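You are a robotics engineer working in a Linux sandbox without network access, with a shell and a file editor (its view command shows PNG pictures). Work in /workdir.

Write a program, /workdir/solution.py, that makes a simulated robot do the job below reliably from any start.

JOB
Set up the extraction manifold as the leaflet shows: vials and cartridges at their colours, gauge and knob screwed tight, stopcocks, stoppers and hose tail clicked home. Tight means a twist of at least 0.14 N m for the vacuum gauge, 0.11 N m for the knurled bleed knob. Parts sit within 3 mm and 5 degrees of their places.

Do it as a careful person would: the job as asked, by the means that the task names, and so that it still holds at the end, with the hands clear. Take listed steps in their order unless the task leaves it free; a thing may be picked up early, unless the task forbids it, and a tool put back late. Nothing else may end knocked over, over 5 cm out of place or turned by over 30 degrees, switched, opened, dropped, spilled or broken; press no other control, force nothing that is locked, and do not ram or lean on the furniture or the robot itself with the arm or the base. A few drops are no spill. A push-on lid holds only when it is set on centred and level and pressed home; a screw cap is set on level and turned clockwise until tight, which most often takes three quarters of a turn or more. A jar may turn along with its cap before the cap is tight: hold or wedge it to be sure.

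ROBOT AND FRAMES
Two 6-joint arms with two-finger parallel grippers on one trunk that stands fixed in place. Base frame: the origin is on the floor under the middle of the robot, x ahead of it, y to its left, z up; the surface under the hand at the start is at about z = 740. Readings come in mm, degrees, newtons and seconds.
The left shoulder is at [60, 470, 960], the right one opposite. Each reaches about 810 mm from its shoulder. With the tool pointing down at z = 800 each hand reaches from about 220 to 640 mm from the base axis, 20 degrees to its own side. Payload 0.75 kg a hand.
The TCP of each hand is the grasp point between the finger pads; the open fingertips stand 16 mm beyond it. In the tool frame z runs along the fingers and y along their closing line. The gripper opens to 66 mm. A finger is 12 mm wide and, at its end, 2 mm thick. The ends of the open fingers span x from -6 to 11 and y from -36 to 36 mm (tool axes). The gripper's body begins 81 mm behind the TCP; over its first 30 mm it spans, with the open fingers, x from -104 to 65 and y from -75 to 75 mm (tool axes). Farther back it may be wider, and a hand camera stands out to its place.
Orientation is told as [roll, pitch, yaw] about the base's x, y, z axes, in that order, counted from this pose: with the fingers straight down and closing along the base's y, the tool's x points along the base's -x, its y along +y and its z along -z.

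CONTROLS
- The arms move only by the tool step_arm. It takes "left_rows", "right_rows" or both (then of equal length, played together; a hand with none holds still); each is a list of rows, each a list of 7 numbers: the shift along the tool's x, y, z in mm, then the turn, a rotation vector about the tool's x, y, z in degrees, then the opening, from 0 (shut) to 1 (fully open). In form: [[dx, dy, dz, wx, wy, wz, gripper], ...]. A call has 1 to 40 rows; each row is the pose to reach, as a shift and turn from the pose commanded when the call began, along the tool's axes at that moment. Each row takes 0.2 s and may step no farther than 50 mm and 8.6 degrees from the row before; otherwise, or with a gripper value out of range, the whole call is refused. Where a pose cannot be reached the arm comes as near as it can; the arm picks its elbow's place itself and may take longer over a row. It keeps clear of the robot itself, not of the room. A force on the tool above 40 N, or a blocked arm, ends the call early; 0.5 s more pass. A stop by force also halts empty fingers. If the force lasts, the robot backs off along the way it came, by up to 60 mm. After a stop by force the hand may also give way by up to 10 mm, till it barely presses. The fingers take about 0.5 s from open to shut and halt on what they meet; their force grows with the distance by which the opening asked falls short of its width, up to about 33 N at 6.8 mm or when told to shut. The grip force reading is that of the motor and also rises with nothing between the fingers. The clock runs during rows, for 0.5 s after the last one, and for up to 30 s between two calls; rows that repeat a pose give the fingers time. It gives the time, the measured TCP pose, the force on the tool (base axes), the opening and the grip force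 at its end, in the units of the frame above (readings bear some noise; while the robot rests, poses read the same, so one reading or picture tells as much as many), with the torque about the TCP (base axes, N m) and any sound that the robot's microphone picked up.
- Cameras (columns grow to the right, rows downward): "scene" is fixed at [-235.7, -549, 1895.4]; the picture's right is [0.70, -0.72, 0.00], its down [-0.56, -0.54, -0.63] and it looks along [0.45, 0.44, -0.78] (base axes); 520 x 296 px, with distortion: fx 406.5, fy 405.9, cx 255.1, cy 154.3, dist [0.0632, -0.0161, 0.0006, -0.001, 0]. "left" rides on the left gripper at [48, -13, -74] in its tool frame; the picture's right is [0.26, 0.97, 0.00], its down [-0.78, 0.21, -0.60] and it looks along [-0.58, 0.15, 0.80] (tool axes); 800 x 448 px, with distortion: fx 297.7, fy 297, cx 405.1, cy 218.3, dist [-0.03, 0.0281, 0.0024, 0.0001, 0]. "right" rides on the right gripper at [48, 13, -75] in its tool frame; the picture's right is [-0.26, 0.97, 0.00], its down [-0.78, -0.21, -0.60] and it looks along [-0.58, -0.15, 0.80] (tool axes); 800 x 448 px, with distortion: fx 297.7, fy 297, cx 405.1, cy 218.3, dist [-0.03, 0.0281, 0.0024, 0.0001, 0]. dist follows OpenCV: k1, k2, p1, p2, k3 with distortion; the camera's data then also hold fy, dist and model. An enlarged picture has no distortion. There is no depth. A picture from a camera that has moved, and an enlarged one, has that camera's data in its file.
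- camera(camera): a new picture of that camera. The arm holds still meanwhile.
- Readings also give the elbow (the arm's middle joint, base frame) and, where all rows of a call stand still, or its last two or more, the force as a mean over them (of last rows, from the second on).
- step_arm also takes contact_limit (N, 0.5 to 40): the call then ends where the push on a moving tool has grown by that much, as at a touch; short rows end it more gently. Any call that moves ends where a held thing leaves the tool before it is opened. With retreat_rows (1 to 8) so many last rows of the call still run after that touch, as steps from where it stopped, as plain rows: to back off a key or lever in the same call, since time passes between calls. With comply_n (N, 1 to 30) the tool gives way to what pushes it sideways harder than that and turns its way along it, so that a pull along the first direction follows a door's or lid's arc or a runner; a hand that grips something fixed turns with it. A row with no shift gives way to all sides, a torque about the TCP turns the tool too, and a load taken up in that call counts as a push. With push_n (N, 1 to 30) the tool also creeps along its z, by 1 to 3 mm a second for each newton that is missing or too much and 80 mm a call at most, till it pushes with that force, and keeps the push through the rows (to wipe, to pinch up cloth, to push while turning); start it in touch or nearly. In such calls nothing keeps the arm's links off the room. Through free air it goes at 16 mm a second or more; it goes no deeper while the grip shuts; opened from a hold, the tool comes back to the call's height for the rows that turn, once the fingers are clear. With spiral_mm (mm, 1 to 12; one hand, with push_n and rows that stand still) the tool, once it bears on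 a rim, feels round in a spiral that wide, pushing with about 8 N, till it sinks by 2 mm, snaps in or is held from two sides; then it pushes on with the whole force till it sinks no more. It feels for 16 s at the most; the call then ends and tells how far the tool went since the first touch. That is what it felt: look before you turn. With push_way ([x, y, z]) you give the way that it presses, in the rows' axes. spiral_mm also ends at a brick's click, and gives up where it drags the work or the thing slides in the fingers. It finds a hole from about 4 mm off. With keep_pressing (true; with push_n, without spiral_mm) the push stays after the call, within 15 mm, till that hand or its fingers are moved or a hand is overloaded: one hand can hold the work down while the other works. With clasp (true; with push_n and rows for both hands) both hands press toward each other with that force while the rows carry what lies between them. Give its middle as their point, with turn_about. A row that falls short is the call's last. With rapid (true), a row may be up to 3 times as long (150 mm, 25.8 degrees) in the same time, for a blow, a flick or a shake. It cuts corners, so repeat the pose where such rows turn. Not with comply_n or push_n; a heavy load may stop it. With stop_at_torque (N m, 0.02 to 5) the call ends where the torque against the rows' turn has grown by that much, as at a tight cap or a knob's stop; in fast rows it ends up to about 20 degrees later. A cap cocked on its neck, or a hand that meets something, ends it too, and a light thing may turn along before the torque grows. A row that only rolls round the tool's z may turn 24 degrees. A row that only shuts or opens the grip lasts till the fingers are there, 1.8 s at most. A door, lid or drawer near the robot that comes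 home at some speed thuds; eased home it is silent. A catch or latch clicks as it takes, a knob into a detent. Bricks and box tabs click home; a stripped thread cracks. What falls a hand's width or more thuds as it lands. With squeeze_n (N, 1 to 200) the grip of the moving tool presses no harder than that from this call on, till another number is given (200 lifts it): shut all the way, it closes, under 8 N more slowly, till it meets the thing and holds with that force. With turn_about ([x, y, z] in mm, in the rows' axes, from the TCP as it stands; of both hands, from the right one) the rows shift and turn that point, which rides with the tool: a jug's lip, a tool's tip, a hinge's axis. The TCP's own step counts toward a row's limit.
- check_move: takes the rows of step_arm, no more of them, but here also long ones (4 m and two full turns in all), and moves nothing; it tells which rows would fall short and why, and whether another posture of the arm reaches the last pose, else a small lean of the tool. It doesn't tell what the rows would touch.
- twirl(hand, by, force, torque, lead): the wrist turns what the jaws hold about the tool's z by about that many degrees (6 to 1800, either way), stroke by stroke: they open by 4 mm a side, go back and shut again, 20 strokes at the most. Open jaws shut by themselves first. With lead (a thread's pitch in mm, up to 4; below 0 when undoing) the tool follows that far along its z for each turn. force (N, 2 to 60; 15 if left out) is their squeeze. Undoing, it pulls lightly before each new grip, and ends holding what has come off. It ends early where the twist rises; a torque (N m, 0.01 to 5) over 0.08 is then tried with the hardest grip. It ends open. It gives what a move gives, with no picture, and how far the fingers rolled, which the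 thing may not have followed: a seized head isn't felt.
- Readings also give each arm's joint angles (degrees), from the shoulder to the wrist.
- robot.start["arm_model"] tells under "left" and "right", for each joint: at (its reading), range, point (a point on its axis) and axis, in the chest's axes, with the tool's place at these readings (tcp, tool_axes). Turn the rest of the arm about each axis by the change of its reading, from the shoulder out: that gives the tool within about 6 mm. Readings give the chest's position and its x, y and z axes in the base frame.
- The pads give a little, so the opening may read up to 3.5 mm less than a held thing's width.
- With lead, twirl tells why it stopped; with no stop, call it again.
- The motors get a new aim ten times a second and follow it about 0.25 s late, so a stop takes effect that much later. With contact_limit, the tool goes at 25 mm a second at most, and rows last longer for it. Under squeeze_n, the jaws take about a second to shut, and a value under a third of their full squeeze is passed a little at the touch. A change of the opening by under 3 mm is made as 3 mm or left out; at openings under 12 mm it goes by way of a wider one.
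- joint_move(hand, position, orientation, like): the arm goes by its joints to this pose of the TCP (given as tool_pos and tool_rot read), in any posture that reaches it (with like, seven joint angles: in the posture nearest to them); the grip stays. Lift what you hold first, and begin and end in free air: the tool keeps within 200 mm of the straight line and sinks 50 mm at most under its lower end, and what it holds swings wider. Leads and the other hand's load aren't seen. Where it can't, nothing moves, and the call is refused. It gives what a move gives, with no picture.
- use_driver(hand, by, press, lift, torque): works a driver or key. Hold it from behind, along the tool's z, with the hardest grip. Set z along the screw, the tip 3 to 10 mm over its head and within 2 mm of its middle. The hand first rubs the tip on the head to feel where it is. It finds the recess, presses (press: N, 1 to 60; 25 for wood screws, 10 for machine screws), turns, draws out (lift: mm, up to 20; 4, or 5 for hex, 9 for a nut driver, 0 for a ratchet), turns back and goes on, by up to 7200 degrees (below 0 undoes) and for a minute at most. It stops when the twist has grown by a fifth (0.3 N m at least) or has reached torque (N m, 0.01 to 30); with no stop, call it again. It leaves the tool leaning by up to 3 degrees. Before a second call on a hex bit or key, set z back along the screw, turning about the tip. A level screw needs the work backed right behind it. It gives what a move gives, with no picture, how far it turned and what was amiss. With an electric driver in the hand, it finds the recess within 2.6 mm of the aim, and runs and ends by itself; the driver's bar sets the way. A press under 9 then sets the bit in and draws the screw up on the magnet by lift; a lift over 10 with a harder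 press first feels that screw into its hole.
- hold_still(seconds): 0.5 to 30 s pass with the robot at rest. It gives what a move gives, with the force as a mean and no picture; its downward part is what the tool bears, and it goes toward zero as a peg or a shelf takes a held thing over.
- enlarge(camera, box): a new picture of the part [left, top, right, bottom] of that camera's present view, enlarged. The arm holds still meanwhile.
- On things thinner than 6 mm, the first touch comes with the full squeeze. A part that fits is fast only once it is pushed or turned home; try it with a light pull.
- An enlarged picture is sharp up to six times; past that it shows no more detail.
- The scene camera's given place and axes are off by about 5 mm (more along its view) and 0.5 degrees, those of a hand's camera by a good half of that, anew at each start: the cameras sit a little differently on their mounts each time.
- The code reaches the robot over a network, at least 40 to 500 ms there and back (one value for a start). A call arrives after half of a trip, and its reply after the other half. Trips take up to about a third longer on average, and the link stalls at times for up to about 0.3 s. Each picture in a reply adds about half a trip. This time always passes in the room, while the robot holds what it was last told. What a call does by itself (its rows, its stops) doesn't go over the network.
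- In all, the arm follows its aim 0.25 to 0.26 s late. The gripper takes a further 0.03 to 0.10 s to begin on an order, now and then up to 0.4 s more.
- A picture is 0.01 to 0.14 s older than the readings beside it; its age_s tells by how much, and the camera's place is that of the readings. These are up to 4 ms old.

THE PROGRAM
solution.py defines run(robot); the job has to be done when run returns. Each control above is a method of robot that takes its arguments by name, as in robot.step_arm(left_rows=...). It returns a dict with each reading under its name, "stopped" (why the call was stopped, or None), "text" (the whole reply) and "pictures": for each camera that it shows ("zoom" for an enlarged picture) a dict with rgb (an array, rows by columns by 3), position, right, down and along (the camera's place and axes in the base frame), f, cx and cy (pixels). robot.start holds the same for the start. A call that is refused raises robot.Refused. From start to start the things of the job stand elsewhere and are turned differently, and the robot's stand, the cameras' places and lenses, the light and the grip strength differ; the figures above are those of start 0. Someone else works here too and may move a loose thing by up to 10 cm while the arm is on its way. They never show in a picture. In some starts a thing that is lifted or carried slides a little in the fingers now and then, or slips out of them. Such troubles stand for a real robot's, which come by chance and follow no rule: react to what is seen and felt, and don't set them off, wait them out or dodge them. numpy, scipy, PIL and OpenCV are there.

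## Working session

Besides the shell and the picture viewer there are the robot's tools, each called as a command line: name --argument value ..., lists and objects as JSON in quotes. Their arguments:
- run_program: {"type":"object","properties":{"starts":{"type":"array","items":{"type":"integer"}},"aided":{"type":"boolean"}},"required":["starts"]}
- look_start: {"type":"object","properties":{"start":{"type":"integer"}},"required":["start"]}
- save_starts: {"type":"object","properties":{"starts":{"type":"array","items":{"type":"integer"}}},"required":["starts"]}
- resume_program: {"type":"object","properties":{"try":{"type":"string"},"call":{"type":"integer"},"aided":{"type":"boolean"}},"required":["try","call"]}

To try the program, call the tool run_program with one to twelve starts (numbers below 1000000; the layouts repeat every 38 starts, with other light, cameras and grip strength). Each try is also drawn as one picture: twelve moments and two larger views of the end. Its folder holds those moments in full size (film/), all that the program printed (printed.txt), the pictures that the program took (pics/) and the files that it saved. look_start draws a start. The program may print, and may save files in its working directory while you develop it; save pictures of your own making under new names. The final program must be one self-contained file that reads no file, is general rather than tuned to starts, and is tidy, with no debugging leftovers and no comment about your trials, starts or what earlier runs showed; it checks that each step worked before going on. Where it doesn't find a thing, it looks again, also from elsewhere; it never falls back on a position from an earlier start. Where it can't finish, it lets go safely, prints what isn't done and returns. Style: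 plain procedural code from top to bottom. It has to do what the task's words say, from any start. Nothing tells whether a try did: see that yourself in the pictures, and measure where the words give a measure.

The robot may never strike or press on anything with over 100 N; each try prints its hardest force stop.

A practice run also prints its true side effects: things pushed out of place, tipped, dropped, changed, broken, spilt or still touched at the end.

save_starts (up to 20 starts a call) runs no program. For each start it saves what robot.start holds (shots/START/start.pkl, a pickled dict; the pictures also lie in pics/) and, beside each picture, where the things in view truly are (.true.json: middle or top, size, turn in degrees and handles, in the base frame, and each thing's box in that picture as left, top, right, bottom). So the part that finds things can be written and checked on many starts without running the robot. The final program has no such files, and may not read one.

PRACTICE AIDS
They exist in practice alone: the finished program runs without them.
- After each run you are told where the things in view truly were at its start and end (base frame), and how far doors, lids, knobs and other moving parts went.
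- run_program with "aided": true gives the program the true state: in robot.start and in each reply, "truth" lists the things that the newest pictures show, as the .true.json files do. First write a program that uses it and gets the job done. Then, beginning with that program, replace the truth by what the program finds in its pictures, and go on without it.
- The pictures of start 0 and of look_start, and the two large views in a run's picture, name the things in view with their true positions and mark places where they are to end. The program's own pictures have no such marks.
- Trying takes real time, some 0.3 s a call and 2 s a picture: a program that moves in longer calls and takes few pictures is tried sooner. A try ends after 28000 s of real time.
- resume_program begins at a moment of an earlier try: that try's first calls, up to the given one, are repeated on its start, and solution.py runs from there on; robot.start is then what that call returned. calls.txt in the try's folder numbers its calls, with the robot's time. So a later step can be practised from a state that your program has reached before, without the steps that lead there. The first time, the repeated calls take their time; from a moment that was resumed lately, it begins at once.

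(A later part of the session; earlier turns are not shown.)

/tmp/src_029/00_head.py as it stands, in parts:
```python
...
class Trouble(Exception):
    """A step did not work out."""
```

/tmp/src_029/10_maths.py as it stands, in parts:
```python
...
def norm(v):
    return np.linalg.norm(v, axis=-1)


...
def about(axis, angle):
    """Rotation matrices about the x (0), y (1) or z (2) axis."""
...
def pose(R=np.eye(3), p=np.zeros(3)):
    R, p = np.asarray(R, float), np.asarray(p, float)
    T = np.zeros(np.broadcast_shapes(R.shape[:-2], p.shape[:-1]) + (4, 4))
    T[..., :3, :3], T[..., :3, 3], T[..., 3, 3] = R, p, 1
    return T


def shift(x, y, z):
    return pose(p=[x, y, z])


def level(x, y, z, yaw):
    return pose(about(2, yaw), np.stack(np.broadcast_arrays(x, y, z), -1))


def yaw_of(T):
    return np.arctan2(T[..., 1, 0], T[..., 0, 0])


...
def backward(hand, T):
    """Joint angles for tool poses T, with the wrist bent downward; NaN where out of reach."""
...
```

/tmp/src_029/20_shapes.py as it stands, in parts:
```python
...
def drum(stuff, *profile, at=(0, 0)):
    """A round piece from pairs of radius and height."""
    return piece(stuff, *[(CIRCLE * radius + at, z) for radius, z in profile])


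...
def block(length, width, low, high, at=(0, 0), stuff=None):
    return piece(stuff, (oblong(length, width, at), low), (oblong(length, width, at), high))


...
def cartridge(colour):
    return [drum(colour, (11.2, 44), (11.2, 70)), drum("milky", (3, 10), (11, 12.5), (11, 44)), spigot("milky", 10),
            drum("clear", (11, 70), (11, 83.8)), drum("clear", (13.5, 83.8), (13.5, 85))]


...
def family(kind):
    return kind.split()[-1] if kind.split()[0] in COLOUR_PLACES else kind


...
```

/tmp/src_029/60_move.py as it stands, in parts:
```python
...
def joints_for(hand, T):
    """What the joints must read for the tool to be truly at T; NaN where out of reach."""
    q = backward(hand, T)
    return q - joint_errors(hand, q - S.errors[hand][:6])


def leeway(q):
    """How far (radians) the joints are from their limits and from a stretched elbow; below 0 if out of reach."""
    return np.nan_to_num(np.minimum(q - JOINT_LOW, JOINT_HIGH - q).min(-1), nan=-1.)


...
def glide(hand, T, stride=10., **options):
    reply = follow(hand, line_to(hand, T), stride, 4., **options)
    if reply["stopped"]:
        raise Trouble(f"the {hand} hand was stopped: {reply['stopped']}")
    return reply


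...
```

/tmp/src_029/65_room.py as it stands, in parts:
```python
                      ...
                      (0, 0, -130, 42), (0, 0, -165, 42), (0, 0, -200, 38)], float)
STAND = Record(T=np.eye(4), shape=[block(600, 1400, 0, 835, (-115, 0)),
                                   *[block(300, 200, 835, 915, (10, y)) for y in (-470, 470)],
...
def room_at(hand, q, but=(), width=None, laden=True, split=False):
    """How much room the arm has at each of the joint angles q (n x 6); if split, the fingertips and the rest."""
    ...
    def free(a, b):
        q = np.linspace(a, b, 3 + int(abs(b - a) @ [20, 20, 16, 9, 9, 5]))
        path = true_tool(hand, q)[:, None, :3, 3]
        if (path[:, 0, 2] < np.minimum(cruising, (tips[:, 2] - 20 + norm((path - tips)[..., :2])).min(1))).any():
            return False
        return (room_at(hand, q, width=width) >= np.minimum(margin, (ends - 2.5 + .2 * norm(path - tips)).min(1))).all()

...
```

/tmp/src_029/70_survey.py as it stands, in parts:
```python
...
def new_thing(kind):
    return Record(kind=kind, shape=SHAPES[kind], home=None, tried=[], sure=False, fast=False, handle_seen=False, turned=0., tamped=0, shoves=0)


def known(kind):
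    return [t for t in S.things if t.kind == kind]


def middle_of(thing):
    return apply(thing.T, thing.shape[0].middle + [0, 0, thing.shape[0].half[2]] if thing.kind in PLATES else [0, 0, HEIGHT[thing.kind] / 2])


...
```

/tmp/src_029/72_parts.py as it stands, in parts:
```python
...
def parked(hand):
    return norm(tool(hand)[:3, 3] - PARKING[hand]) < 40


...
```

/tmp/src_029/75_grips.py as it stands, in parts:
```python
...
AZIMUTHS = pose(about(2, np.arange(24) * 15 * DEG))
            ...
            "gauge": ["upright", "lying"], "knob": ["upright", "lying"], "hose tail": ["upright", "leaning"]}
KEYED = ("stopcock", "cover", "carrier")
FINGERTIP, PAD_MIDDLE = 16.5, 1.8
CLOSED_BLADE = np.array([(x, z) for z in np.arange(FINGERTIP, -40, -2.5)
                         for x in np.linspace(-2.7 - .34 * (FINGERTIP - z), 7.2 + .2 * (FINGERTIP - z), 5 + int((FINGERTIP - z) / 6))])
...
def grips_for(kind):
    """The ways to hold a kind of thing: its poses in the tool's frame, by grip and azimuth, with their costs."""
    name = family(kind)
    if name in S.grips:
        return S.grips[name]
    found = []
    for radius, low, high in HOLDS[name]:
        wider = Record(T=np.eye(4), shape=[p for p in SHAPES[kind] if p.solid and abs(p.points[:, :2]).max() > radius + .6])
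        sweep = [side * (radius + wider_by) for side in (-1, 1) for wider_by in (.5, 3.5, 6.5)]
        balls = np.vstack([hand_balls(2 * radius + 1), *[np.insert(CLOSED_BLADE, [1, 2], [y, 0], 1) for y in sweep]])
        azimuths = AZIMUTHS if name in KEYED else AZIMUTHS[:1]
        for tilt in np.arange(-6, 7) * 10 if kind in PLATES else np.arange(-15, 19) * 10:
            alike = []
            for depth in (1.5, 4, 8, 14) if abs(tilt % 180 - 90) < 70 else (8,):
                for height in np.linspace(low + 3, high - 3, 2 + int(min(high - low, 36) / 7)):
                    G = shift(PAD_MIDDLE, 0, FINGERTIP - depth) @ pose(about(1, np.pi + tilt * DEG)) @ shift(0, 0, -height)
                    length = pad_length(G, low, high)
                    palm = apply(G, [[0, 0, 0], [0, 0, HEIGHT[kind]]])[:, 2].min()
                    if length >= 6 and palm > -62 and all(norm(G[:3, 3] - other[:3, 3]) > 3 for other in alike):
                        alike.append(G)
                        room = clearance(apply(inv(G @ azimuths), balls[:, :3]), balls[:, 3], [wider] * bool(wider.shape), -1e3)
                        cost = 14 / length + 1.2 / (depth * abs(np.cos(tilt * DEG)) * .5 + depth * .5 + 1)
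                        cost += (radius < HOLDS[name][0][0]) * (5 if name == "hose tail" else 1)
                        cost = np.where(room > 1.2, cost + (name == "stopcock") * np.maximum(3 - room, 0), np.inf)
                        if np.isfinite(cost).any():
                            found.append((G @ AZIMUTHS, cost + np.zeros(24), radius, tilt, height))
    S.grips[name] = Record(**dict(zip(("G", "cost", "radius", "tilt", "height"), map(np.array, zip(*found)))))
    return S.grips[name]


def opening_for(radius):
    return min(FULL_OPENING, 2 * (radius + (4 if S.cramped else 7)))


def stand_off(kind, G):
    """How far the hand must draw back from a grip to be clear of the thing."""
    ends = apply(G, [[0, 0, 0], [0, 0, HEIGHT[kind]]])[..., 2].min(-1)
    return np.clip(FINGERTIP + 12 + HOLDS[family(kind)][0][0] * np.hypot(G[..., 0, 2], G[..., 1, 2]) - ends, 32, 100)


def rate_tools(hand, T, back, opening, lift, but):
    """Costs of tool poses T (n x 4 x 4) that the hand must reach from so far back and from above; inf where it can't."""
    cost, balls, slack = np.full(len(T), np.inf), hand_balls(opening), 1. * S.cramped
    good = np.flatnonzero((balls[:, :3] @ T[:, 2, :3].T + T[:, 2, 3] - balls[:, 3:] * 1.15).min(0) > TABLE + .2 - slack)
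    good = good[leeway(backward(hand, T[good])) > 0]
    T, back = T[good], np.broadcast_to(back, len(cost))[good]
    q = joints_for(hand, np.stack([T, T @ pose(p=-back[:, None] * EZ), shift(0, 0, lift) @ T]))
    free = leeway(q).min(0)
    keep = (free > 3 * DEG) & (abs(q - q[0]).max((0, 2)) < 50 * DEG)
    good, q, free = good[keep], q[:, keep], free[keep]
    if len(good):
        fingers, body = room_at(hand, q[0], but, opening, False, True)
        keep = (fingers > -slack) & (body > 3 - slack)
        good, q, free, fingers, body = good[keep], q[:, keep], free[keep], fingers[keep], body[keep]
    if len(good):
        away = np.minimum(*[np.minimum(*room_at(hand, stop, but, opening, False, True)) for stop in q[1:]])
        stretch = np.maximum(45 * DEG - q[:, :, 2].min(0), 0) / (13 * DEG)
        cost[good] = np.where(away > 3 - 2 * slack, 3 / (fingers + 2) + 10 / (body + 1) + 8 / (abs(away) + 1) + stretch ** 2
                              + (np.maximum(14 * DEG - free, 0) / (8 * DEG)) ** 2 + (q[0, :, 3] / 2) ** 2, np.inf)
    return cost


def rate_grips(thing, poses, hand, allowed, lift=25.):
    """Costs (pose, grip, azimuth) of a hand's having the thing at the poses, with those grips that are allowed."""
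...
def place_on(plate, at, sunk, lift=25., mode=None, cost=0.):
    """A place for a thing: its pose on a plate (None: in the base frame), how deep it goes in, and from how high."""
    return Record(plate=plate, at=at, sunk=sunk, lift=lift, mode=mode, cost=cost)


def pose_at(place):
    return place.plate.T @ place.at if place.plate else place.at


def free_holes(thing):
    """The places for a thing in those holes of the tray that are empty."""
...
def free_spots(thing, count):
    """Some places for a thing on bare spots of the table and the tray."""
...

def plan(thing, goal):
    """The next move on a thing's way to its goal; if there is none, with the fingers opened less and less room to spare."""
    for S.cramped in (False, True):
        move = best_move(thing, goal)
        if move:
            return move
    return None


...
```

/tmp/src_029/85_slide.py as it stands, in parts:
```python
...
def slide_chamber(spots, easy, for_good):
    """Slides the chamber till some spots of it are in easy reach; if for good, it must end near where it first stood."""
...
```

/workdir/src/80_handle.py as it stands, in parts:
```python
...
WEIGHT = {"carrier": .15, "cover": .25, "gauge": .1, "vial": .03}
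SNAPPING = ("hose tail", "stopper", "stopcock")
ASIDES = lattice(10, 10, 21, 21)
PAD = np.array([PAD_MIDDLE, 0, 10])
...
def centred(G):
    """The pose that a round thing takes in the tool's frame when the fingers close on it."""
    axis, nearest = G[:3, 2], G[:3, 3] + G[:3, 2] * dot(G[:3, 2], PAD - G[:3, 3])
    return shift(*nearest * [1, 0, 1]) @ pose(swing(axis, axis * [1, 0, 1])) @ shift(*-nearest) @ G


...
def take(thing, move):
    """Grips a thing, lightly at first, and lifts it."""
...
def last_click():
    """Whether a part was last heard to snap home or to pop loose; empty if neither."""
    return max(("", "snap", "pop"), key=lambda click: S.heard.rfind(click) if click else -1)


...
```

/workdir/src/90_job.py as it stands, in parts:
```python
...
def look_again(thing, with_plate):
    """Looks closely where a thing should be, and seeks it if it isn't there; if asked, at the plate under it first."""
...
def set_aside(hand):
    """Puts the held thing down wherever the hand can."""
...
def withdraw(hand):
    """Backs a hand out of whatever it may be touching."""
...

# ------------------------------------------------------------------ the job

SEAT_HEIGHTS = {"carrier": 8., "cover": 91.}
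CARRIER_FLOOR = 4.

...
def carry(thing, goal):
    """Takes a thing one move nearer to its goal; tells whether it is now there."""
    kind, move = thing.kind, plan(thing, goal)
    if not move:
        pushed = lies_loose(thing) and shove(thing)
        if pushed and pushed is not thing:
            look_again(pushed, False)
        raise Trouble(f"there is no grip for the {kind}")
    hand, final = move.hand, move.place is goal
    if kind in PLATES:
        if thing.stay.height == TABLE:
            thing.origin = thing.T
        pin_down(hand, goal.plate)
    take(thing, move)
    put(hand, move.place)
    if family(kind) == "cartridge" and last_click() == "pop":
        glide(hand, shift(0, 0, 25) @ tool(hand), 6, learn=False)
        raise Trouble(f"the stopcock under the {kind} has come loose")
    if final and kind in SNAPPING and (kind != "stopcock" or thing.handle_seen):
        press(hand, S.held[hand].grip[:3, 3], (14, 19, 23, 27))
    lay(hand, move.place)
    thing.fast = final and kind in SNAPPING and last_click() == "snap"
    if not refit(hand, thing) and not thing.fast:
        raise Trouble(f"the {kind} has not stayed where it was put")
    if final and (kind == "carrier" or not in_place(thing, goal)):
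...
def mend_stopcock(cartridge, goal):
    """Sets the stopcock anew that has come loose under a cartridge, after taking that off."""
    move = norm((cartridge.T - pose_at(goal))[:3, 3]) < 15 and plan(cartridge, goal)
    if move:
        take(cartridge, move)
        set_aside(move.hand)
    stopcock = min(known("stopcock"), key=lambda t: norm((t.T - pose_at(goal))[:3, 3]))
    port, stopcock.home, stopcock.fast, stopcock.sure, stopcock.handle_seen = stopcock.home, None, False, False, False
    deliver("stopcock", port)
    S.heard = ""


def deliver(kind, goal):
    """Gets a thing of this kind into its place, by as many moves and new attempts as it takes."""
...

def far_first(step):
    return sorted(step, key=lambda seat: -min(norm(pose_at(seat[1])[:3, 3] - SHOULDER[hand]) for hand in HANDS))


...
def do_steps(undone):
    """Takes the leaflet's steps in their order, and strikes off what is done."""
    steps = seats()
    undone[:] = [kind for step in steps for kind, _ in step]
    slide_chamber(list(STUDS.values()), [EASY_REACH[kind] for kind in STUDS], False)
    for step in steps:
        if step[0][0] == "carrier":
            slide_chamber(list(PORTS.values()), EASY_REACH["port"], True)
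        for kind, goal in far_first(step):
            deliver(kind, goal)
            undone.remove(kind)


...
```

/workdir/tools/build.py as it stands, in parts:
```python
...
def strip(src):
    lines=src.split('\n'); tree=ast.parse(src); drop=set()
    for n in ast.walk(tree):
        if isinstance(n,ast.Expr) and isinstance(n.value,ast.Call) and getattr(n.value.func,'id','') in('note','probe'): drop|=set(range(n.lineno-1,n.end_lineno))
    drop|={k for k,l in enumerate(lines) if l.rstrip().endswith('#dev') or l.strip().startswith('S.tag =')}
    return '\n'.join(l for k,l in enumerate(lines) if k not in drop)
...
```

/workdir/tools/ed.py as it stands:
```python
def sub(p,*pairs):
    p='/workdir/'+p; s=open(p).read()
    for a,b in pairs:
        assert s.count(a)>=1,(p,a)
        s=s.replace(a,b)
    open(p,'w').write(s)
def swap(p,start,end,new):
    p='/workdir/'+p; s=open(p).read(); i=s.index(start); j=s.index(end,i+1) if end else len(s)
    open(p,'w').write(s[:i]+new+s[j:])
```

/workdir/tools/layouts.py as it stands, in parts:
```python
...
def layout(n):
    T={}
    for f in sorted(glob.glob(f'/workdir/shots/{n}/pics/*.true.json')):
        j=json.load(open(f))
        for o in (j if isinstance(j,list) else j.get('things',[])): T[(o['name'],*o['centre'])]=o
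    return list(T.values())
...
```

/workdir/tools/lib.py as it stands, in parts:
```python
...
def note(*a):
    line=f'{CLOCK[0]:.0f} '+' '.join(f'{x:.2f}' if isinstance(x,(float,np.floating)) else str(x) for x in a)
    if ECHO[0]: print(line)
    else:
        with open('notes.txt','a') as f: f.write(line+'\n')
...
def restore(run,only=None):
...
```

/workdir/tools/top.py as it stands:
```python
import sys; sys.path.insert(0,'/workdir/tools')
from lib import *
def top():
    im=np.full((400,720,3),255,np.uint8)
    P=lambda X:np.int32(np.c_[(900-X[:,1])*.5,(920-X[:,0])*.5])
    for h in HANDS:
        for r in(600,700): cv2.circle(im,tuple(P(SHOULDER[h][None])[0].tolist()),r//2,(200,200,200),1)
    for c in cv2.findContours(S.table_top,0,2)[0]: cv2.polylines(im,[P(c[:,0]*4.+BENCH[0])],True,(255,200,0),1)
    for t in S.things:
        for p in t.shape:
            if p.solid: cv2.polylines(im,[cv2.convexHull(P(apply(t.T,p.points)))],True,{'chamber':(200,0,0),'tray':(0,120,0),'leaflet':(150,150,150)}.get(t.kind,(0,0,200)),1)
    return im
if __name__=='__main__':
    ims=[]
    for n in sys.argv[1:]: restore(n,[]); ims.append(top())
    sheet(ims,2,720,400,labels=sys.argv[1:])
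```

```bash
cd /workdir; python - <<'E'
import sys; sys.path.insert(0,'tools')
from ed import *
sub('src/90_job.py',
("""    port, stopcock.home, stopcock.fast, stopcock.sure, stopcock.handle_seen = stopcock.home, None, False, False, False
    deliver("stopcock", port)
""","""    stopcock.home, stopcock.fast, stopcock.sure, stopcock.handle_seen = None, False, False, False
    deliver("stopcock", place_on(goal.plate, shift(*goal.at[:2, 3], PORT_TOP - 8), 8))
"""))
E
cat > tools/t_reach.py <<'E'
import sys; sys.path.insert(0,'/workdir/tools')
from lib import *
restore(sys.argv[1],[]); S.grips={}; S.cramped=True
for t in S.things:
    if t.kind in RESTS and not t.home and sys.argv[2] in t.kind:
        g=grips_for(t.kind); print(t.kind,t.mode and t.mode.name,middle_of(t), t.T[:3,2])
        for h in HANDS:
            ok=np.isfinite(g.cost); T=t.T@inv(g.G[ok]); back=stand_off(t.kind,g.G[ok]); tilt=np.broadcast_to(g.tilt[:,None],ok.shape)[ok]; rad=np.broadcast_to(g.radius[:,None],ok.shape)[ok]
            q=joints_for(h,np.stack([T,T@pose(p=-back[:,None]*EZ),shift(0,0,25)@T]))
            fin=np.isfinite(q).all((0,2)); free=leeway(q).min(0)
            print(h,'errors',S.errors[h][:6]/DEG,'reach',fin.sum(),'free>3',(free>3*DEG).sum(),'free>-8',(fin&(free>-8*DEG)).sum())
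            if fin.any():
                i=np.flatnonzero(fin); f,b=room_at(h,q[0,i],[t],opening_for(rad.max()),False,True)
                j=i[(f>-1)&(b>2)]; print('  room ok',len(j))
                for k in j[np.argsort(-free[j])][:5]: print('   tilt',tilt[k],'free',round(free[k]/DEG,1),(q[0,k]/DEG).round(),(q[1,k]/DEG).round()[2:5],(q[2,k]/DEG).round()[2:5])
E
python tools/t_reach.py 029_start23 cartridge; python tools/t_reach.py 029_start24 stopcock
```

```text
blue cartridge upright [652.01 -14.12 782.03] [-0.  0.  1.]
left errors [-0.14  0.12 -0.2   0.05  0.42 -0.04] reach 539 free>3 0 free>-8 32
  room ok 103
   tilt 70 free -4.5 [ -44.   68.   48.  109.   17. -116.] [ 63. 126.  21.] [ 50. 104.  16.]
   tilt -60 free -4.6 [-43.  69.  41.  53.  18. 120.] [57. 74. 15.] [42. 49. 19.]
   tilt 70 free -5.7 [ -44.   70.   47.  111.   17. -117.] [ 63. 127.  21.] [ 49. 106.  16.]
   tilt -60 free -5.7 [-43.  70.  41.  55.  17. 118.] [59. 79. 15.] [42. 50. 18.]
   tilt 60 free -5.9 [-43.  70.  40.  52.  18. -59.] [58. 77. 15.] [41. 48. 19.]
right errors [ 0.6   0.24 -0.41 -1.73  0.35 -1.24] reach 879 free>3 0 free>-8 268
  room ok 277
   tilt 70 free 0.1 [  33.   63.   58.  130.   17. -134.] [ 71. 140.  22.] [ 59. 125.  16.]
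   tilt 70 free -0.5 [  33.   65.   57.  131.   18. -135.] [ 71. 141.  22.] [ 59. 127.  16.]
   tilt 70 free -1.0 [  33.   65.   55.  127.   16. -130.] [ 70. 140.  21.] [ 56. 122.  15.]
   tilt -50 free -1.0 [  38.   65.   43.  -10.   22. -165.] [ 60. -15.  16.] [44. -9. 24.]
   tilt -60 free -1.2 [ 43.  65.  47. -66.  23. -99.] [ 61. -78.  23.] [ 48. -62.  24.]
stopcock lying [591.42  -2.22 747.75] [-0.73  0.69 -0.  ]
left errors [ 0.06 -0.07 -0.   -0.16 -0.06  2.39] reach 624 free>3 0 free>-8 93
  room ok 0
right errors [ 0.01  0.3  -0.46 -0.07  0.51 -0.06] reach 288 free>3 0 free>-8 22
  room ok 0
stopcock lying [ 597.99 -363.16  746.38] [-0.5  -0.87 -0.02]
left errors [ 0.06 -0.07 -0.   -0.16 -0.06  2.39] reach 0 free>3 0 free>-8 0
right errors [ 0.01  0.3  -0.46 -0.07  0.51 -0.06] reach 1762 free>3 549 free>-8 1154
  room ok 43
   tilt 90 free 19.3 [ 13.  45.  82. -12.  43. 142.] [ 83. -12.  46.] [ 82. -12.  46.]
   tilt -90 free 18.9 [ 14.  45.  81. -12.  43. -38.] [ 83. -12.  46.] [ 81. -12.  46.]
   tilt 90 free 18.8 [ 14.  45.  81. -12.  44. 142.] [ 82. -12.  46.] [ 81. -12.  46.]
   tilt 60 free 18.7 [-0. 45. 87. 44. 41. 88.] [89. 42. 43.] [87. 42. 43.]
   tilt -60 free 18.7 [ -0.  45.  87.  44.  41. -92.] [89. 43. 43.] [87. 42. 43.]
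```

```bash
cd /workdir; python - <<'E'
import pickle,numpy as np
s=pickle.load(open('shots/0/start.pkl','rb'))
for h in('left','right'):
    m=s['arm_model'][h]
    for j in m['joints'] if isinstance(m,dict) and 'joints' in m else m: print(h,j)
E
grep -n "def joint_signs" -A10 src/*.py; grep -h "joints allow\|out of reach" runs/029_start19/notes.txt | cut -c1-400 | head
```

```text
left at
left range
left point
left axis
left slides
left tcp
left tool_axes
right at
right range
right point
right axis
right slides
right tcp
right tool_axes
src/40_calib.py:33:def joint_signs(hand):
src/40_calib.py-34-    return np.array([-SIDE[hand], 1, 1, -SIDE[hand], 1, -SIDE[hand]]) * DEG
src/40_calib.py-35-
src/40_calib.py-36-
src/40_calib.py-37-def joint_reading(reply, hand):
src/40_calib.py-38-    """The joint angles that give the tool's pose as it is read."""
src/40_calib.py-39-    q = np.array(reply[hand + "_joint angles"], float)[[0, 1, 3, 4, 5, 6]] * joint_signs(hand)
src/40_calib.py-40-    read = tool_reading(reply, hand)
src/40_calib.py-41-    weights = np.r_[np.ones(3), np.full(3, 1 / DEG)]
src/40_calib.py-42-    T = forward(hand, q)
src/40_calib.py-43-    miss = np.r_[read[:3, 3] - T[:3, 3], turn_vector(read[:3, :3] @ T[:3, :3].T)] * weights
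307    >> 125 step_arm right hand out of reach, approached as far as the arm can: row 4 (row 4: the arm would meet the robot's body; short by 3.0 mm and 0.0 degrees)
307 !! the right hand was stopped: out of reach
335    >> 136 step_arm right hand out of reach, approached as far as the arm can: row 4 (row 4: the arm would meet the robot's body; short by 4.0 mm and 0.0 degrees)
335 !! the right hand was stopped: out of reach
370    >> 149 step_arm right hand out of reach, approached as far as the arm can: row 4 (row 4: the arm would meet the robot's body; short by 4.0 mm and 0.0 degrees)
370 !! the right hand was stopped: out of reach
519    >> 230 step_arm right hand out of reach, approached as far as the arm can: row 2 (row 2: the arm would meet the robot's body; short by 5.0 mm and 1.0 degrees)
```

```bash
cd /workdir; python - <<'E'
import pickle,numpy as np
s=pickle.load(open('shots/0/start.pkl','rb'))
print(s['arm_model']['right']['range'], s['arm_model']['right']['at'])
import glob,re
for f in sorted(glob.glob('runs/0[12]*/notes.txt')):
    for l in open(f):
        if 'out of reach, app' in l:
            n=int(l.split('>>')[1].split()[0])
            try: L=pickle.load(open(f.replace('notes.txt','log.pkl'),'rb'))['log']
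            except: continue
            h='left' if 'left hand' in l else 'right'; r=L[n-1][2]
            print(f.split('/')[1],h,r[h+'_joint angles'],np.round(r[h+'_tool_pos']),l.split('(row')[-1].strip()[:80])
E
```

```text
[[-175.0, 175.0], [-104.0, 70.0], [0.0, 0.0], [2.0, 178.0], [-175.0, 175.0], [-105.0, 126.0], [-175.0, 175.0]] [60.13, 13.76, 0.0, 66.75, -0.07, 100.2, 60.05]
021_start0 left [69.1, 48.8, 0.0, 69.8, -6.7, 70.6, 147.2] [258.  13. 773.] 2: the arm would meet the robot's body; short by 6.0 mm and 1.0 degrees)
022_start1 right [79.7, 52.1, 0.0, 62.2, -90.6, 40.8, -74.9] [311. 181. 913.] 2: the arm would meet the robot's body; short by 7.0 mm and 1.0 degrees)
022_start1 right [79.5, 52.3, 0.0, 62.1, -88.3, 40.8, -75.9] [312. 178. 907.] 1: the arm can't take that pose from this posture; short by 0.0 mm and 3.0 degre
027_start10 left [50.7, 18.9, 0.0, 113.9, -0.2, 47.1, -152.9] [297. 182. 820.] 1: the arm can't take that pose from this posture; short by 0.0 mm and 3.0 degre
029_start19 right [63.7, 29.3, 0.0, 109.7, -0.8, 33.3, 137.1] [249. -92. 768.] 4: the arm would meet the robot's body; short by 3.0 mm and 0.0 degrees)
029_start19 right [65.7, 32.1, 0.0, 103.4, -6.4, 43.0, -35.9] [250. -88. 769.] 4: the arm would meet the robot's body; short by 4.0 mm and 0.0 degrees)
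029_start19 right [65.5, 33.2, 0.0, 101.5, -6.2, 46.0, 143.6] [250. -89. 768.] 4: the arm would meet the robot's body; short by 4.0 mm and 0.0 degrees)
029_start19 right [74.1, 53.0, 0.0, 84.0, -93.5, 55.1, 129.5] [372.  29. 797.] 2: the arm would meet the robot's body; short by 5.0 mm and 1.0 degrees)
```

```bash
cd /workdir; grep -n "leeway" src/*.py | cut -c1-170; grep -n "^RESTS" -B32 -A16 src/*.py | cut -d- -f3- | cut -c1-200 | tail -42; cat src/85_slide.py
```

```text
src/60_move.py:41:def leeway(q):
src/65_room.py:126:        if leeway(higher) > 0:
src/65_room.py:168:    if leeway(goal) < -3 * DEG:
src/70_survey.py:29:    good = np.flatnonzero((leeway(q) > 4 * DEG) & (abs(q[:, 3]) < 110 * DEG))
src/75_grips.py:68:    good = good[leeway(backward(hand, T[good])) > 0]
src/75_grips.py:71:    free = leeway(q).min(0)
src/80_handle.py:121:    reached = np.minimum.accumulate(leeway(q)) > 0
src/90_job.py:118:    q = q[leeway(q) > -3 * DEG]
                *[(colour, .4, CARRIER_TOP, [(x, -31)]) for colour, x in COLOUR_PLACES.items()]],
    "tray": [("tray", 1, TRAY_TOP, lattice(160, 220, 5, 6)), ("table", .7, TRAY_TOP, lattice(215, 275, 5, 6, rim=True))],
    "leaflet": [*[("pale", .25, 132.3 + y * np.sin(63 * DEG), lattice(400, 0, 9, 1, (0, y * np.cos(63 * DEG))))
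                  for y in (-138, -70, 30, 138)],
                ("table", .5, 0, lattice(400, 0, 9, 1, (0, -82))), ("pale", -.4, 30, lattice(450, 0, 2, 1, (0, -52)))],
}


def rest(kind, name, tilt, roll=0., sunk=0.):
    """A way for a part to rest: its pose over the spot below its middle, with its top leaning toward x."""
    R = about(1, tilt * DEG) @ about(2, roll * DEG)
    X = np.vstack([p.points for p in SHAPES[kind]]) @ R.T
    middle = R @ [0, 0, HEIGHT[kind] / 2]
    return Record(name=name, T=pose(R, [-middle[0], -middle[1], -X[:, 2].min() - sunk]), sunk=sunk,
                  round=tilt in (0, 180) and kind != "stopcock")


def family(kind):
    return kind.split()[-1] if kind.split()[0] in COLOUR_PLACES else kind


PLATES = ("chamber", "tray", "cover", "carrier")
HEIGHT = {kind: max(p.high for p in shape) for kind, shape in SHAPES.items()}
STANCES = {
    "vial": [("upright", 0), ("lying", 90)],
    "cartridge": [("upright", 0), ("plugged", 0, 0, 10), ("lying", 88.3), ("inverted", 180)],
    "stopcock": [("plugged", 0, 0, 8), ("lying", 90, 19), ("lying", 90, 161)],
    "stopper": [("plugged", 0, 0, 8), ("lying", 90), ("inverted", 180)],
    "gauge": [("upright", 0), ("inverted", 180), ("leaning", 50), ("lying", 90)],
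    "knob": [("upright", 0), ("inverted", 180), ("lying", 90), ("leaning", 67)],
    "hose tail": [("upright", 0), ("lying", 90), ("leaning", 97)],
}
src/20_shapes.py:157:RESTS = {kind: [rest(kind, *stance) for stance in STANCES[family(kind)]] for kind in SHAPES if family(kind) in STANCES}
PART_COUNTS = {kind: {"stopcock": 4, "stopper": 2}.get(kind, 1) for kind in RESTS}


# ------------------------------------------------------------------ sliding the chamber into reach

EASY_REACH = {"gauge": 560, "knob": 500, "hose tail": 600, "port": 600}
CHAMBER_MIDDLE = np.array([54., 0, 0])
CHAMBER_OUTLINE = np.array([(*at, z) for at in lattice(348, 110, 24, 8, CHAMBER_MIDDLE[:2], rim=True) for z in (6, 34)])
WALL_GRIPS = np.array([level(x, y, RIM - 14, (yaw + flip) * DEG) @ pose(about(1, np.pi + tilt * DEG)) @ shift(-PAD_MIDDLE, 0, 4 - FINGERTIP)
                       for x, y, yaw in [*[(x, y, 0) for x in (-90, -45, 0, 45, 90) for y in (-51, 51)],
                                         *[(x, y, 90) for x in (-116, 116) for y in (-24, 0, 24)]]
                       for flip in (0, 180) for tilt in range(-45, 46, 15)])


def displacement(chamber, poses):
    """How far the chamber has been slid in all when it is at the poses, as a share of the shift or turn that is allowed."""
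    ends, slid = np.array([0 * CHAMBER_MIDDLE, CHAMBER_MIDDLE]), S.slid @ inv(chamber.T) @ poses
    return np.maximum(norm(apply(slid, ends) - ends).max(-1) / 50, abs(yaw_of(slid)) / (30 * DEG))


def plan_slide(chamber, spots, easy, for_good):
    """A hand, its grip on a wall and the chamber's way to where the spots are in easier reach; None if it isn't worth it."""
    def strain(poses, allowed):
        apart = np.min([norm((apply(poses, spots) - SHOULDER[hand])[..., :2]) for hand in HANDS], 0)
        beyond = np.maximum(displacement(chamber, poses) - allowed, 0)
        return ((np.maximum(apart - easy, 0) / 40) ** 2).sum(-1) + (60 * np.sign(beyond) + 60 * beyond if for_good else np.sign(beyond))

    def ways(moves, count):
        x, y, yaw = np.moveaxis(moves[:, None] * np.linspace(0, 1, count)[:, None], -1, 0)
        return chamber.T @ shift(*CHAMBER_MIDDLE) @ level(x, y, 0, yaw) @ shift(*-CHAMBER_MIDDLE)

    moves = S.random.normal(size=(6000, 3)) * [55, 55, 22 * DEG]
    lengths = norm(moves * [1, 1, 110])
    costs = strain(ways(moves, 2)[:, 1], .65) + lengths / 50
    order = costs.argsort()[:1500]
    order = order[costs[order] < strain(chamber.T, .85) - 2.5]
    X = apply(ways(moves[order], 7), CHAMBER_OUTLINE)
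    others = [t for t in obstacles(chamber) if t.T[2, 3] < TABLE + 5 or not within(chamber, t.T[:2, 3], 0)]
    room = clearance(X.reshape(-1, *CHAMBER_OUTLINE.shape), 0, others, 0).reshape(-1, 7)
    on_table = look_up(S.table_top, (X[:, -1, :, :2] - BENCH[0]) / 4, 0).all(-1)
    slides = []
    for k in order[on_table & (room >= np.minimum(14, room[:, :1] + np.arange(7))).all(1)][:12]:
        way, lever = ways(moves[k:k + 1], 4)[0], WALL_GRIPS[:, :2, 3] - CHAMBER_MIDDLE[:2]
        twist = abs(110 ** 2 * moves[k, 2] - lever[:, 0] * moves[k, 1] + lever[:, 1] * moves[k, 0]) / lengths[k]
        for hand in HANDS:
            cost = np.max([rate_tools(hand, T @ WALL_GRIPS, 45, 28, 25, [chamber] * bool(n)) for n, T in enumerate(way)], 0) + twist / 20
            slides.append(Record(cost=cost.min() + costs[k], hand=hand, grip=WALL_GRIPS[cost.argmin()], way=way))
    slide = min(slides, key=lambda s: s.cost, default=None)
    note("slide", strain(chamber.T, .85), displacement(chamber, chamber.T), len(order), slide and (slide.hand, slide.grip[:3, 3].round(), slide.cost, gap(chamber.T, slide.way[-1]) * [1, 1, 1, 57, 57, 57]))
    return slide if slide and np.isfinite(slide.cost) else None


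def slide_chamber(spots, easy, for_good):
    """Slides the chamber till some spots of it are in easy reach; if for good, it must end near where it first stood."""
    chamber = known("chamber")[0]
    for _ in range(4):
        S.cramped, slide = False, plan_slide(chamber, np.c_[spots, np.zeros(len(spots))], easy, for_good)
        if not slide:
            return
        if relocate(chamber):
            continue
        hand, before = slide.hand, chamber.T
        try:
            activate(hand)
            travel(hand, joints_for(hand, chamber.T @ slide.grip @ shift(0, 0, -45)), 28)
            arrive(hand, chamber.T @ slide.grip, EZ[None] * 10, 1.5)
            set_fingers(hand, 0, squeeze_n=200)
            note("  wall", S.width[hand])
            if gripping(hand, 4.3) and not follow(hand, joints_for(hand, slide.way @ slide.grip), 5, 2, learn=False)["stopped"]:
                move_plate(chamber, slide.way[-1])
            ease(hand)
            set_fingers(hand, 28)
            glide(hand, tool(hand) @ shift(0, 0, -45))
        except Trouble:
            note("!!", sys.exc_info()[1])
            withdraw(hand)
        relocate(chamber)
        S.slid = S.slid @ inv(before) @ chamber.T
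        note("  slid", gap(slide.way[-1], chamber.T) * [1, 1, 1, 57, 57, 57])
```

```bash
cd /workdir; python - <<'E'
import sys; sys.path.insert(0,'tools')
from ed import *
sub('src/75_grips.py',
("good = good[leeway(backward(hand, T[good])) > 0]","good = good[leeway(backward(hand, T[good])) > -6 * DEG * slack]"),
("keep = (free > 3 * DEG) &","keep = (free > (3 - 6 * slack) * DEG) &"))
sub('src/65_room.py',("if leeway(goal) < -3 * DEG:","if leeway(goal) < -4 * DEG:"),
("block(600, 1400, 0, 835, (-115, 0))","block(600, 1400, 0, 845, (-110, 0))"))
E
cat > tools/t_all.py <<'E'
import sys; sys.path.insert(0,'/workdir/tools')
from t_plan import *
import lib
lib.note=lambda *a:None
def build(n,flip=0):
    restore('W_start2'); S.errors={h:np.zeros(15) for h in HANDS}; S.things=[]; S.unknown=[]; S.grips=G
    for h in HANDS: S.q[h]=joints_for(h,pose(about(2,SIDE[h]*.5)@TOOL_DOWN,PARKING[h]))
    for o in layout(n):
        w=o['name'].split(); k=next((k for k in SHAPES if all(x in w for x in k.split())),None)
        if 'gauge' in w: k='gauge'
        if k is None: continue
        c=np.array(o['centre']); yaw=o['yaw']*DEG; z=o['foot_top_z'][0]
        t=new_thing(k); S.things.append(t)
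        if k in PLATES: t.T=level(*c[:2],740,yaw)@shift(-54*(k=='chamber'),0,0)
        elif k in RESTS:
            modes=[m for m in RESTS[k] if (m.name in('lying',))==(o['tilt']>45)]
            m=next((m for m in modes if bool(m.sunk)==(745<z<754)),modes[0])
            if o['tilt']>45: yaw+= np.pi if k=='stopper' else -np.pi/2+np.pi*flip*(k!='stopcock')
            if k=='stopcock' and o['tilt']>45: m=modes[flip]
            t.T=level(*c[:2],758 if z>745 else 740,yaw)@m.T; t.mode=m
        else: S.things.pop()
G={}
def takeable(t):
    g=grips_for(t.kind)
    for S.cramped in(False,True):
        c=min((g.cost+rate_grips(t,t.T[None],h,np.isfinite(g.cost))[0]).min() for h in HANDS)
        if np.isfinite(c): return c,S.cramped
    return np.inf,True
ORDER=['carrier','vial','cover','stopper','stopcock','cartridge']
if __name__=='__main__':
  for n in map(int,sys.argv[1:]):
    for flip in(0,1):
        build(n,flip); out=[]
        for fam in ORDER:
            todo=[t for t in S.things if family(t.kind)==fam]
            while todo:
                res=[(takeable(t),t) for t in todo]
                ok=[r for r in res if np.isfinite(r[0][0])]
                for (c,cr),t in ok or res:
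                    if cr or c>12:
                        extra=''
                        if not np.isfinite(c):
                            keep=S.things; S.things=[x for x in keep if x.kind in PLATES or x is t]; extra=' bare %.0f'%takeable(t)[0]; S.things=keep
                        out.append(f"{t.kind} {t.mode.name if t.kind in RESTS else ''} {middle_of(t)[:2].round()} {c:.0f}{'c'*cr}{extra}")
                    todo=[x for x in todo if x is not t]; S.things=[x for x in S.things if x is not t]
        if out: print(n,flip,'; '.join(out),flush=True)
E
(python tools/t_all.py $(seq 0 18) > /tmp/a1.txt 2>&1 & python tools/t_all.py $(seq 19 37) > /tmp/a2.txt 2>&1; wait); cat /tmp/a1.txt /tmp/a2.txt | sed 's/  */ /g; s/\. / /g; s/\.\]/]/g'
```

```text
18 0 stopcock lying [ 502 -402] 8c
18 1 stopcock lying [ 502 -402] 5c
23 0 blue cartridge upright [654 -13] 7c
23 1 blue cartridge upright [654 -13] 7c
24 0 stopcock lying [590 -5] infc bare inf
24 1 stopcock lying [590 -5] infc bare inf
26 0 red cartridge lying [591 10] 7c; blue cartridge lying [640 -23] 8c
26 1 red cartridge lying [591 10] 5c; blue cartridge lying [640 -23] infc bare inf
28 0 stopper lying [536 -12] 7c
28 1 stopper lying [536 -12] 7c
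30 0 green cartridge lying [582 -23] 7c
30 1 green cartridge lying [582 -23] 7c
32 0 blue cartridge upright [670 -64] 5c
32 1 blue cartridge upright [670 -64] 5c
```

```bash
cd /workdir; python tools/top.py 029_start24 029_start26; python - <<'E'
import sys; sys.path.insert(0,'tools')
from lib import *
restore('029_start24',[])
for t in S.things:
    if not getattr(t,'home',None): print(t.kind,(middle_of(t) if t.kind in HEIGHT else t.T[:3,3]).round(), round(yaw_of(t.T)/DEG))
E
```

```text
chamber [457. -63. 780.] -93
tray [ 414. -254.  758.] -90
leaflet [728.  38. 872.] -89
red cartridge [ 504. -233.  791.] -14
yellow cartridge [ 615. -269.  783.] 1
green cartridge [ 604. -162.  783.] -7
blue cartridge [ 661. -210.  782.] -2
stopcock [591.  -2. 748.] -134
stopcock [ 598. -363.  746.] -34
```

View /workdir/v/m.png

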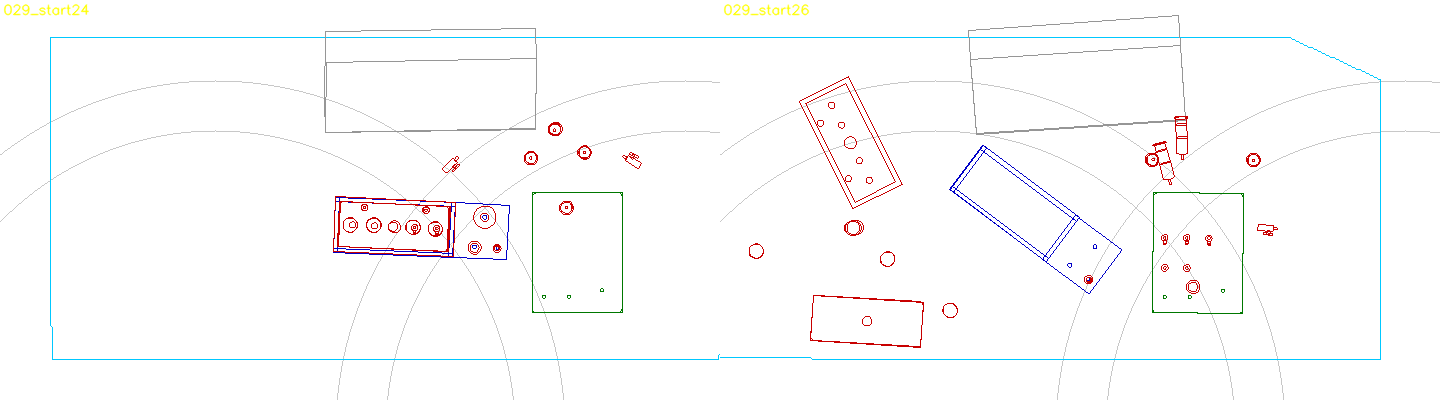

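```bash
cd /workdir; grep -n '"stopcock"' src/20_shapes.py | head -3; grep -n -A4 '"stopcock": \[' src/20_shapes.py | head -24; grep -n -A12 'def chamber_shape\|"chamber":' src/20_shapes.py | head -40; grep -n "STUDS\|^PORTS\|^RIM\|PORT_TOP\|BLOCK_TOP" src/20_shapes.py | head; grep -n "def block" -A6 src/20_shapes.py; grep -n "def drum" -A6 src/20_shapes.py
```

```text
103:    "stopcock": [drum("milky", (6, 8), (6, 37.3), (5.2, 38.1)), spigot("milky", 8), bevelled("orange", 5.65, 6, 13.9, 20.35, .8, at=(0, -8.8)),
139:                  round=tilt in (0, 180) and kind != "stopcock")
151:    "stopcock": [("plugged", 0, 0, 8), ("lying", 90, 19), ("lying", 90, 161)],
103:    "stopcock": [drum("milky", (6, 8), (6, 37.3), (5.2, 38.1)), spigot("milky", 8), bevelled("orange", 5.65, 6, 13.9, 20.35, .8, at=(0, -8.8)),
104-                 bevelled("orange", 4.1, 3.25, 9, 27, .6, at=(0, -12.23))],
105-    "stopper": [drum("black", (6.47, 8), (6.47, 24.45), (4.95, 26)), spigot("black", 8)],
106-    "hose tail": [drum("clear", (7.2, 0), (8, .8), (8, 13.6), (7.2, 14.4)), drum("clear", (4, 14.4), (4, 20.3)),
107-                  *[drum("clear", (5, z), (3.5, z + 5.9)) for z in (20.3, 26.2, 32.1)], drum("hole", (1.95, 38.01))],
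--
151:    "stopcock": [("plugged", 0, 0, 8), ("lying", 90, 19), ("lying", 90, 161)],
152-    "stopper": [("plugged", 0, 0, 8), ("lying", 90), ("inverted", 180)],
153-    "gauge": [("upright", 0), ("inverted", 180), ("leaning", 50), ("lying", 90)],
154-    "knob": [("upright", 0), ("inverted", 180), ("lying", 90), ("leaning", 67)],
155-    "hose tail": [("upright", 0), ("lying", 90), ("leaning", 97)],
86:    "chamber": [piece("block", *[(oblong(107.4 - 2 * b, 109.6 - 2 * b, (174.5, 0), 1.5), z) for b, z in ((0, .3), (0, 37.2), (2.9, 40))]),
87-                *[drum("brass", (3.8, BLOCK_TOP), (3.8, 49.5), (2.5, 50.9), at=STUDS[k]) for k in ("gauge", "knob")],
88-                drum("clear", (2.9, BLOCK_TOP), (2.9, 48.5), (1.9, 49.5), at=STUDS["hose tail"]),
89-                hollow(bevelled("clear", 240, 110, .5, 114.4, 1.1, 4.5)),
90-                block(240, 110, 0, 8), *[block(240, 8, 0, RIM, (0, y)) for y in (-51, 51)],
91-                *[block(8, 110, 0, RIM, (x, 0)) for x in (-116, 116)]],
92-    "cover": [bevelled("white", 240, 110, COVER_UNDERSIDE, COVER_TOP, 1.8), *colour_squares(26, 24, -36, COVER_TOP + .1),
93-              drum("black", (11.9, COVER_TOP + .2), (11.9, 61.5), (9.5, 64)),
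94-              *[drum("hole", (2.6, COVER_TOP + 8.7), at=at) for at in [*PORTS.values(), *SPARE_PORTS]],
95-              *[drum(None, (6, COVER_TOP), (6, PORT_TOP), at=at) for at in [*PORTS.values(), *SPARE_PORTS]],
96-              block(220, 90, 0, COVER_UNDERSIDE)],
97-    "carrier": [bevelled("white", 220, 90, CARRIER_TOP - .8, CARRIER_TOP, .3, 6), *colour_squares(26, 18, -31, CARRIER_TOP + .01),
98-                drum("pale", (9, CARRIER_TOP + .02), (9, 94), (7, 96)), block(220, 90, 0, CARRIER_TOP)],
--
116:    "chamber": [("block", 1, BLOCK_TOP, lattice(70, 85, 4, 4, (178, 0))),
117-                ("table", .7, BLOCK_TOP, np.r_[lattice(70, 150, 3, 2, (180, 0)), lattice(0, 80, 1, 3, (248, 0))]),
118-                ("brass", .4, BLOCK_TOP + 7, [STUDS["gauge"]]), ("brass", .4, BLOCK_TOP + 7, [STUDS["knob"]]),
119-                ("glass", .3, 60, lattice(180, 60, 4, 2))],
120-    "cover": [("white", 1, COVER_TOP, lattice(225, 98, 6, 3, rim=True)),
121-              ("white", -1, COVER_TOP, lattice(270, 140, 6, 3, rim=True)), ("black", .4, 55, [(0, 0)]),
122-              *[(colour, .4, COVER_TOP, [(x, -36)]) for colour, x in COLOUR_PLACES.items()]],
123-    "carrier": [("white", 1, CARRIER_TOP, lattice(208, 78, 6, 3, rim=True)),
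124-                ("white", -1, CARRIER_TOP, lattice(245, 115, 6, 3, rim=True)), ("black", -.8, 55, [(0, 0)]),
125-                *[(colour, .4, CARRIER_TOP, [(x, -31)]) for colour, x in COLOUR_PLACES.items()]],
126-    "tray": [("tray", 1, TRAY_TOP, lattice(160, 220, 5, 6)), ("table", .7, TRAY_TOP, lattice(215, 275, 5, 6, rim=True))],
127-    "leaflet": [*[("pale", .25, 132.3 + y * np.sin(63 * DEG), lattice(400, 0, 9, 1, (0, y * np.cos(63 * DEG))))
128-                  for y in (-138, -70, 30, 138)],
64:PORTS = {colour: (x, 0.) for colour, x in COLOUR_PLACES.items()}
66:STUDS = {"gauge": (180.3, 28.2), "knob": (162.3, -32.), "hose tail": (208.3, -32.)}
69:TRAY_TOP, BLOCK_TOP, RIM, COVER_TOP, COVER_UNDERSIDE, PORT_TOP, CARRIER_TOP = 18., 40., 115., 38., 26., 48., 42.
87:                *[drum("brass", (3.8, BLOCK_TOP), (3.8, 49.5), (2.5, 50.9), at=STUDS[k]) for k in ("gauge", "knob")],
88:                drum("clear", (2.9, BLOCK_TOP), (2.9, 48.5), (1.9, 49.5), at=STUDS["hose tail"]),
95:              *[drum(None, (6, COVER_TOP), (6, PORT_TOP), at=at) for at in [*PORTS.values(), *SPARE_PORTS]],
116:    "chamber": [("block", 1, BLOCK_TOP, lattice(70, 85, 4, 4, (178, 0))),
117:                ("table", .7, BLOCK_TOP, np.r_[lattice(70, 150, 3, 2, (180, 0)), lattice(0, 80, 1, 3, (248, 0))]),
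118:                ("brass", .4, BLOCK_TOP + 7, [STUDS["gauge"]]), ("brass", .4, BLOCK_TOP + 7, [STUDS["knob"]]),
55:def block(length, width, low, high, at=(0, 0), stuff=None):
56-    return piece(stuff, (oblong(length, width, at), low), (oblong(length, width, at), high))
57-
58-
59-def lattice(length, width, columns, rows, at=(0, 0), rim=False):
60-    points = np.stack(np.meshgrid(np.linspace(-.5, .5, columns), np.linspace(-.5, .5, rows)), -1).reshape(-1, 2)
61-    return points[(abs(points).max(1) > .49) | (not rim)] * [length, width] + at
24:def drum(stuff, *profile, at=(0, 0)):
25-    """A round piece from pairs of radius and height."""
26-    return piece(stuff, *[(CIRCLE * radius + at, z) for radius, z in profile])
27-
28-
29-def oblong(length, width, at=(0, 0), corner=0.):
30-    signs = np.array([[1, 1], [-1, 1], [-1, -1], [1, -1]])
```

```bash
cd /workdir; python - <<'E'
import sys; sys.path.insert(0,'tools')
from ed import *
sub('src/75_grips.py',
("""    S.grips[name] = Record(""","""    if name in SNAPPING:  # as a last resort, a small part that lies can be taken by its ends
        for side, depth in ((-1, 2), (1, 2), (-1, 4.5), (1, 4.5)):
            G = shift(PAD_MIDDLE, 0, FINGERTIP - depth) @ pose(about(0, side * np.pi / 2)) @ shift(0, 0, -HEIGHT[kind] / 2)
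            found.append((G @ AZIMUTHS, np.full(24, 9 + 2 / depth), HEIGHT[kind] / 2, 180, 0))
    S.grips[name] = Record("""),
("""KEYED = ("stopcock", "cover", "carrier")
""","""KEYED = ("stopcock", "cover", "carrier")
SNAPPING = ("hose tail", "stopper", "stopcock")
"""),
("""def plan(thing, goal):""","""def spare_place(thing):
    places = free_holes(thing) or free_spots(thing, 1)
    if not places:
        raise Trouble(f"there is no room to put the {thing.kind} down")
    return places[0]


def shut_in(thing):
    \"\"\"Whether no hand could take a part from where it is once the manifold stands.\"\"\"
    things, grips, chamber = S.things, grips_for(thing.kind), known("chamber")[0]
    S.things = [t for t in things if t.kind in ("tray", "leaflet")] + [Record(T=chamber.T, shape=MANIFOLD)]
    S.cramped = True
    least = min(rate_grips(thing, thing.T[None], hand, np.isfinite(grips.cost)).min() for hand in HANDS)
    S.things = things
    return not np.isfinite(least)


def plan(thing, goal):"""),
("""FINGERTIP, PAD_MIDDLE =""","""MANIFOLD = [block(240, 110, 0, 135), block(108, 110, 0, BLOCK_TOP, (174, 0)),
            *[drum(None, (radius, 0), (radius, top), at=STUDS[kind]) for kind, radius, top in (("gauge", 23, 78), ("knob", 13, 66), ("hose tail", 8, 78))]]
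FINGERTIP, PAD_MIDDLE ="""))
sub('src/80_handle.py',
("""SNAPPING = ("hose tail", "stopper", "stopcock")
""",""),
("""    return shift(*nearest * [1, 0, 1])""","""    if abs(axis[1]) > .7:
        return G
    return shift(*nearest * [1, 0, 1])"""))
sub('src/90_job.py',
("""    if not move:
        pushed =""","""    if not move:
        thing.tried.append((None, np.eye(4)))
        pushed ="""),
("move.hand, move.place is goal\n","move.hand, move.place is goal and not goal.mode\n"),
("""    if family(kind) == "cartridge" and last_click() == "pop":
        glide(""","""    if final and family(kind) == "cartridge" and last_click() == "pop":
        glide("""),
("""    move = norm((cartridge.T - pose_at(goal))[:3, 3]) < 15 and plan(cartridge, goal)
    if move:
        take(cartridge, move)
        set_aside(move.hand)
""","""    if norm((cartridge.T - pose_at(goal))[:3, 3]) < 15:
        carry(cartridge, spare_place(cartridge))
"""),
("""            for hand in HANDS:
                if S.held[hand]:
                    set_aside(hand)
            if doubted:""","""            empty_hands()
            if doubted:"""),
("""            for hand in HANDS:
                if not parked(hand):
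                    withdraw(hand)
    raise Trouble(f"the {kind} could""","""            back_off()
    raise Trouble(f"the {kind} could"""),
("""

# ------------------------------------------------------------------ the job
""","""

def back_off():
    for hand in HANDS:
        if not parked(hand):
            withdraw(hand)


def empty_hands():
    for hand in HANDS:
        if S.held[hand]:
            set_aside(hand)


# ------------------------------------------------------------------ the job
"""),
("""def far_first(step):""","""def fetch_awkward_parts():
    \"\"\"Brings those parts nearer that would be out of reach behind the finished manifold.\"\"\"
    for _ in range(8):
        awkward = [t for t in S.things if family(t.kind) in ("stopper", "stopcock", "cartridge") and shut_in(t)]
        if not awkward:
            return
        thing = min(awkward, key=lambda t: len(t.tried))
        note("awkward", thing.kind, middle_of(thing))
        try:
            empty_hands()
            if thing.sure:
                thing.sure = False
                carry(thing, spare_place(thing))
            else:
                look_again(thing, False)
        except Trouble:
            note("!!", sys.exc_info()[1])
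            back_off()


def far_first(step):"""),
("""    slide_chamber(list(STUDS.values()),""","""    fetch_awkward_parts()
    slide_chamber(list(STUDS.values()),"""))
E
cat > tools/t_shut.py <<'E'
import sys; sys.path.insert(0,'/workdir/tools')
from lib import *
G={}
for n in sys.argv[1:]:
    restore(f'W_start{n}'); S.grips=G; S.load=dict.fromkeys(HANDS,0.)
    for h in HANDS: S.q[h]=joints_for(h,pose(about(2,SIDE[h]*.5)@TOOL_DOWN,PARKING[h]))
    t0=time.time()
    for t in [t for t in S.things if t.kind in RESTS]:
        t.tried=[]
        if shut_in(t):
            print(n,t.kind,middle_of(t),t.mode and t.mode.name); m=plan(t,spare_place(t))
    print(n,round(time.time()-t0,1),end='; ')
E
python tools/t_shut.py 24 26 23 30 18 2 4 6 9 10 11 13 15 16 17 19 20 21 22 25 40
```

```text
24 stopcock [592.06  -1.26 746.79] lying
0 no grip stopcock inf 0.57
0 no grip stopcock inf 0.56
24 9.2; 26 blue cartridge [643.51 -23.6  752.51] lying
0 no grip blue cartridge inf 1.56
0 no grip blue cartridge inf 1.56
26 3.0; 23 2.8; 30 2.7; 18 3.0; 2 2.9; 4 2.9; 6 2.9; 9 4.3; 10 4.5; 11 3.8; 13 3.8; 15 3.8; 16 3.1; 17 green cartridge [579.23 163.63 783.06] upright
0 plan green cartridge left tilt 40 height 41.67 grip 0.82 take 3.75 total 5.36 direct 5.36 False
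17 3.0; 19 hose tail [ 251.4  -108.94  746.83] leaning
0 no grip hose tail inf 0.60
0 no grip hose tail inf 0.60
19 5.1; 20 2.8; 21 3.1; 22 3.8; 25 3.2; 40 3.3; 
```

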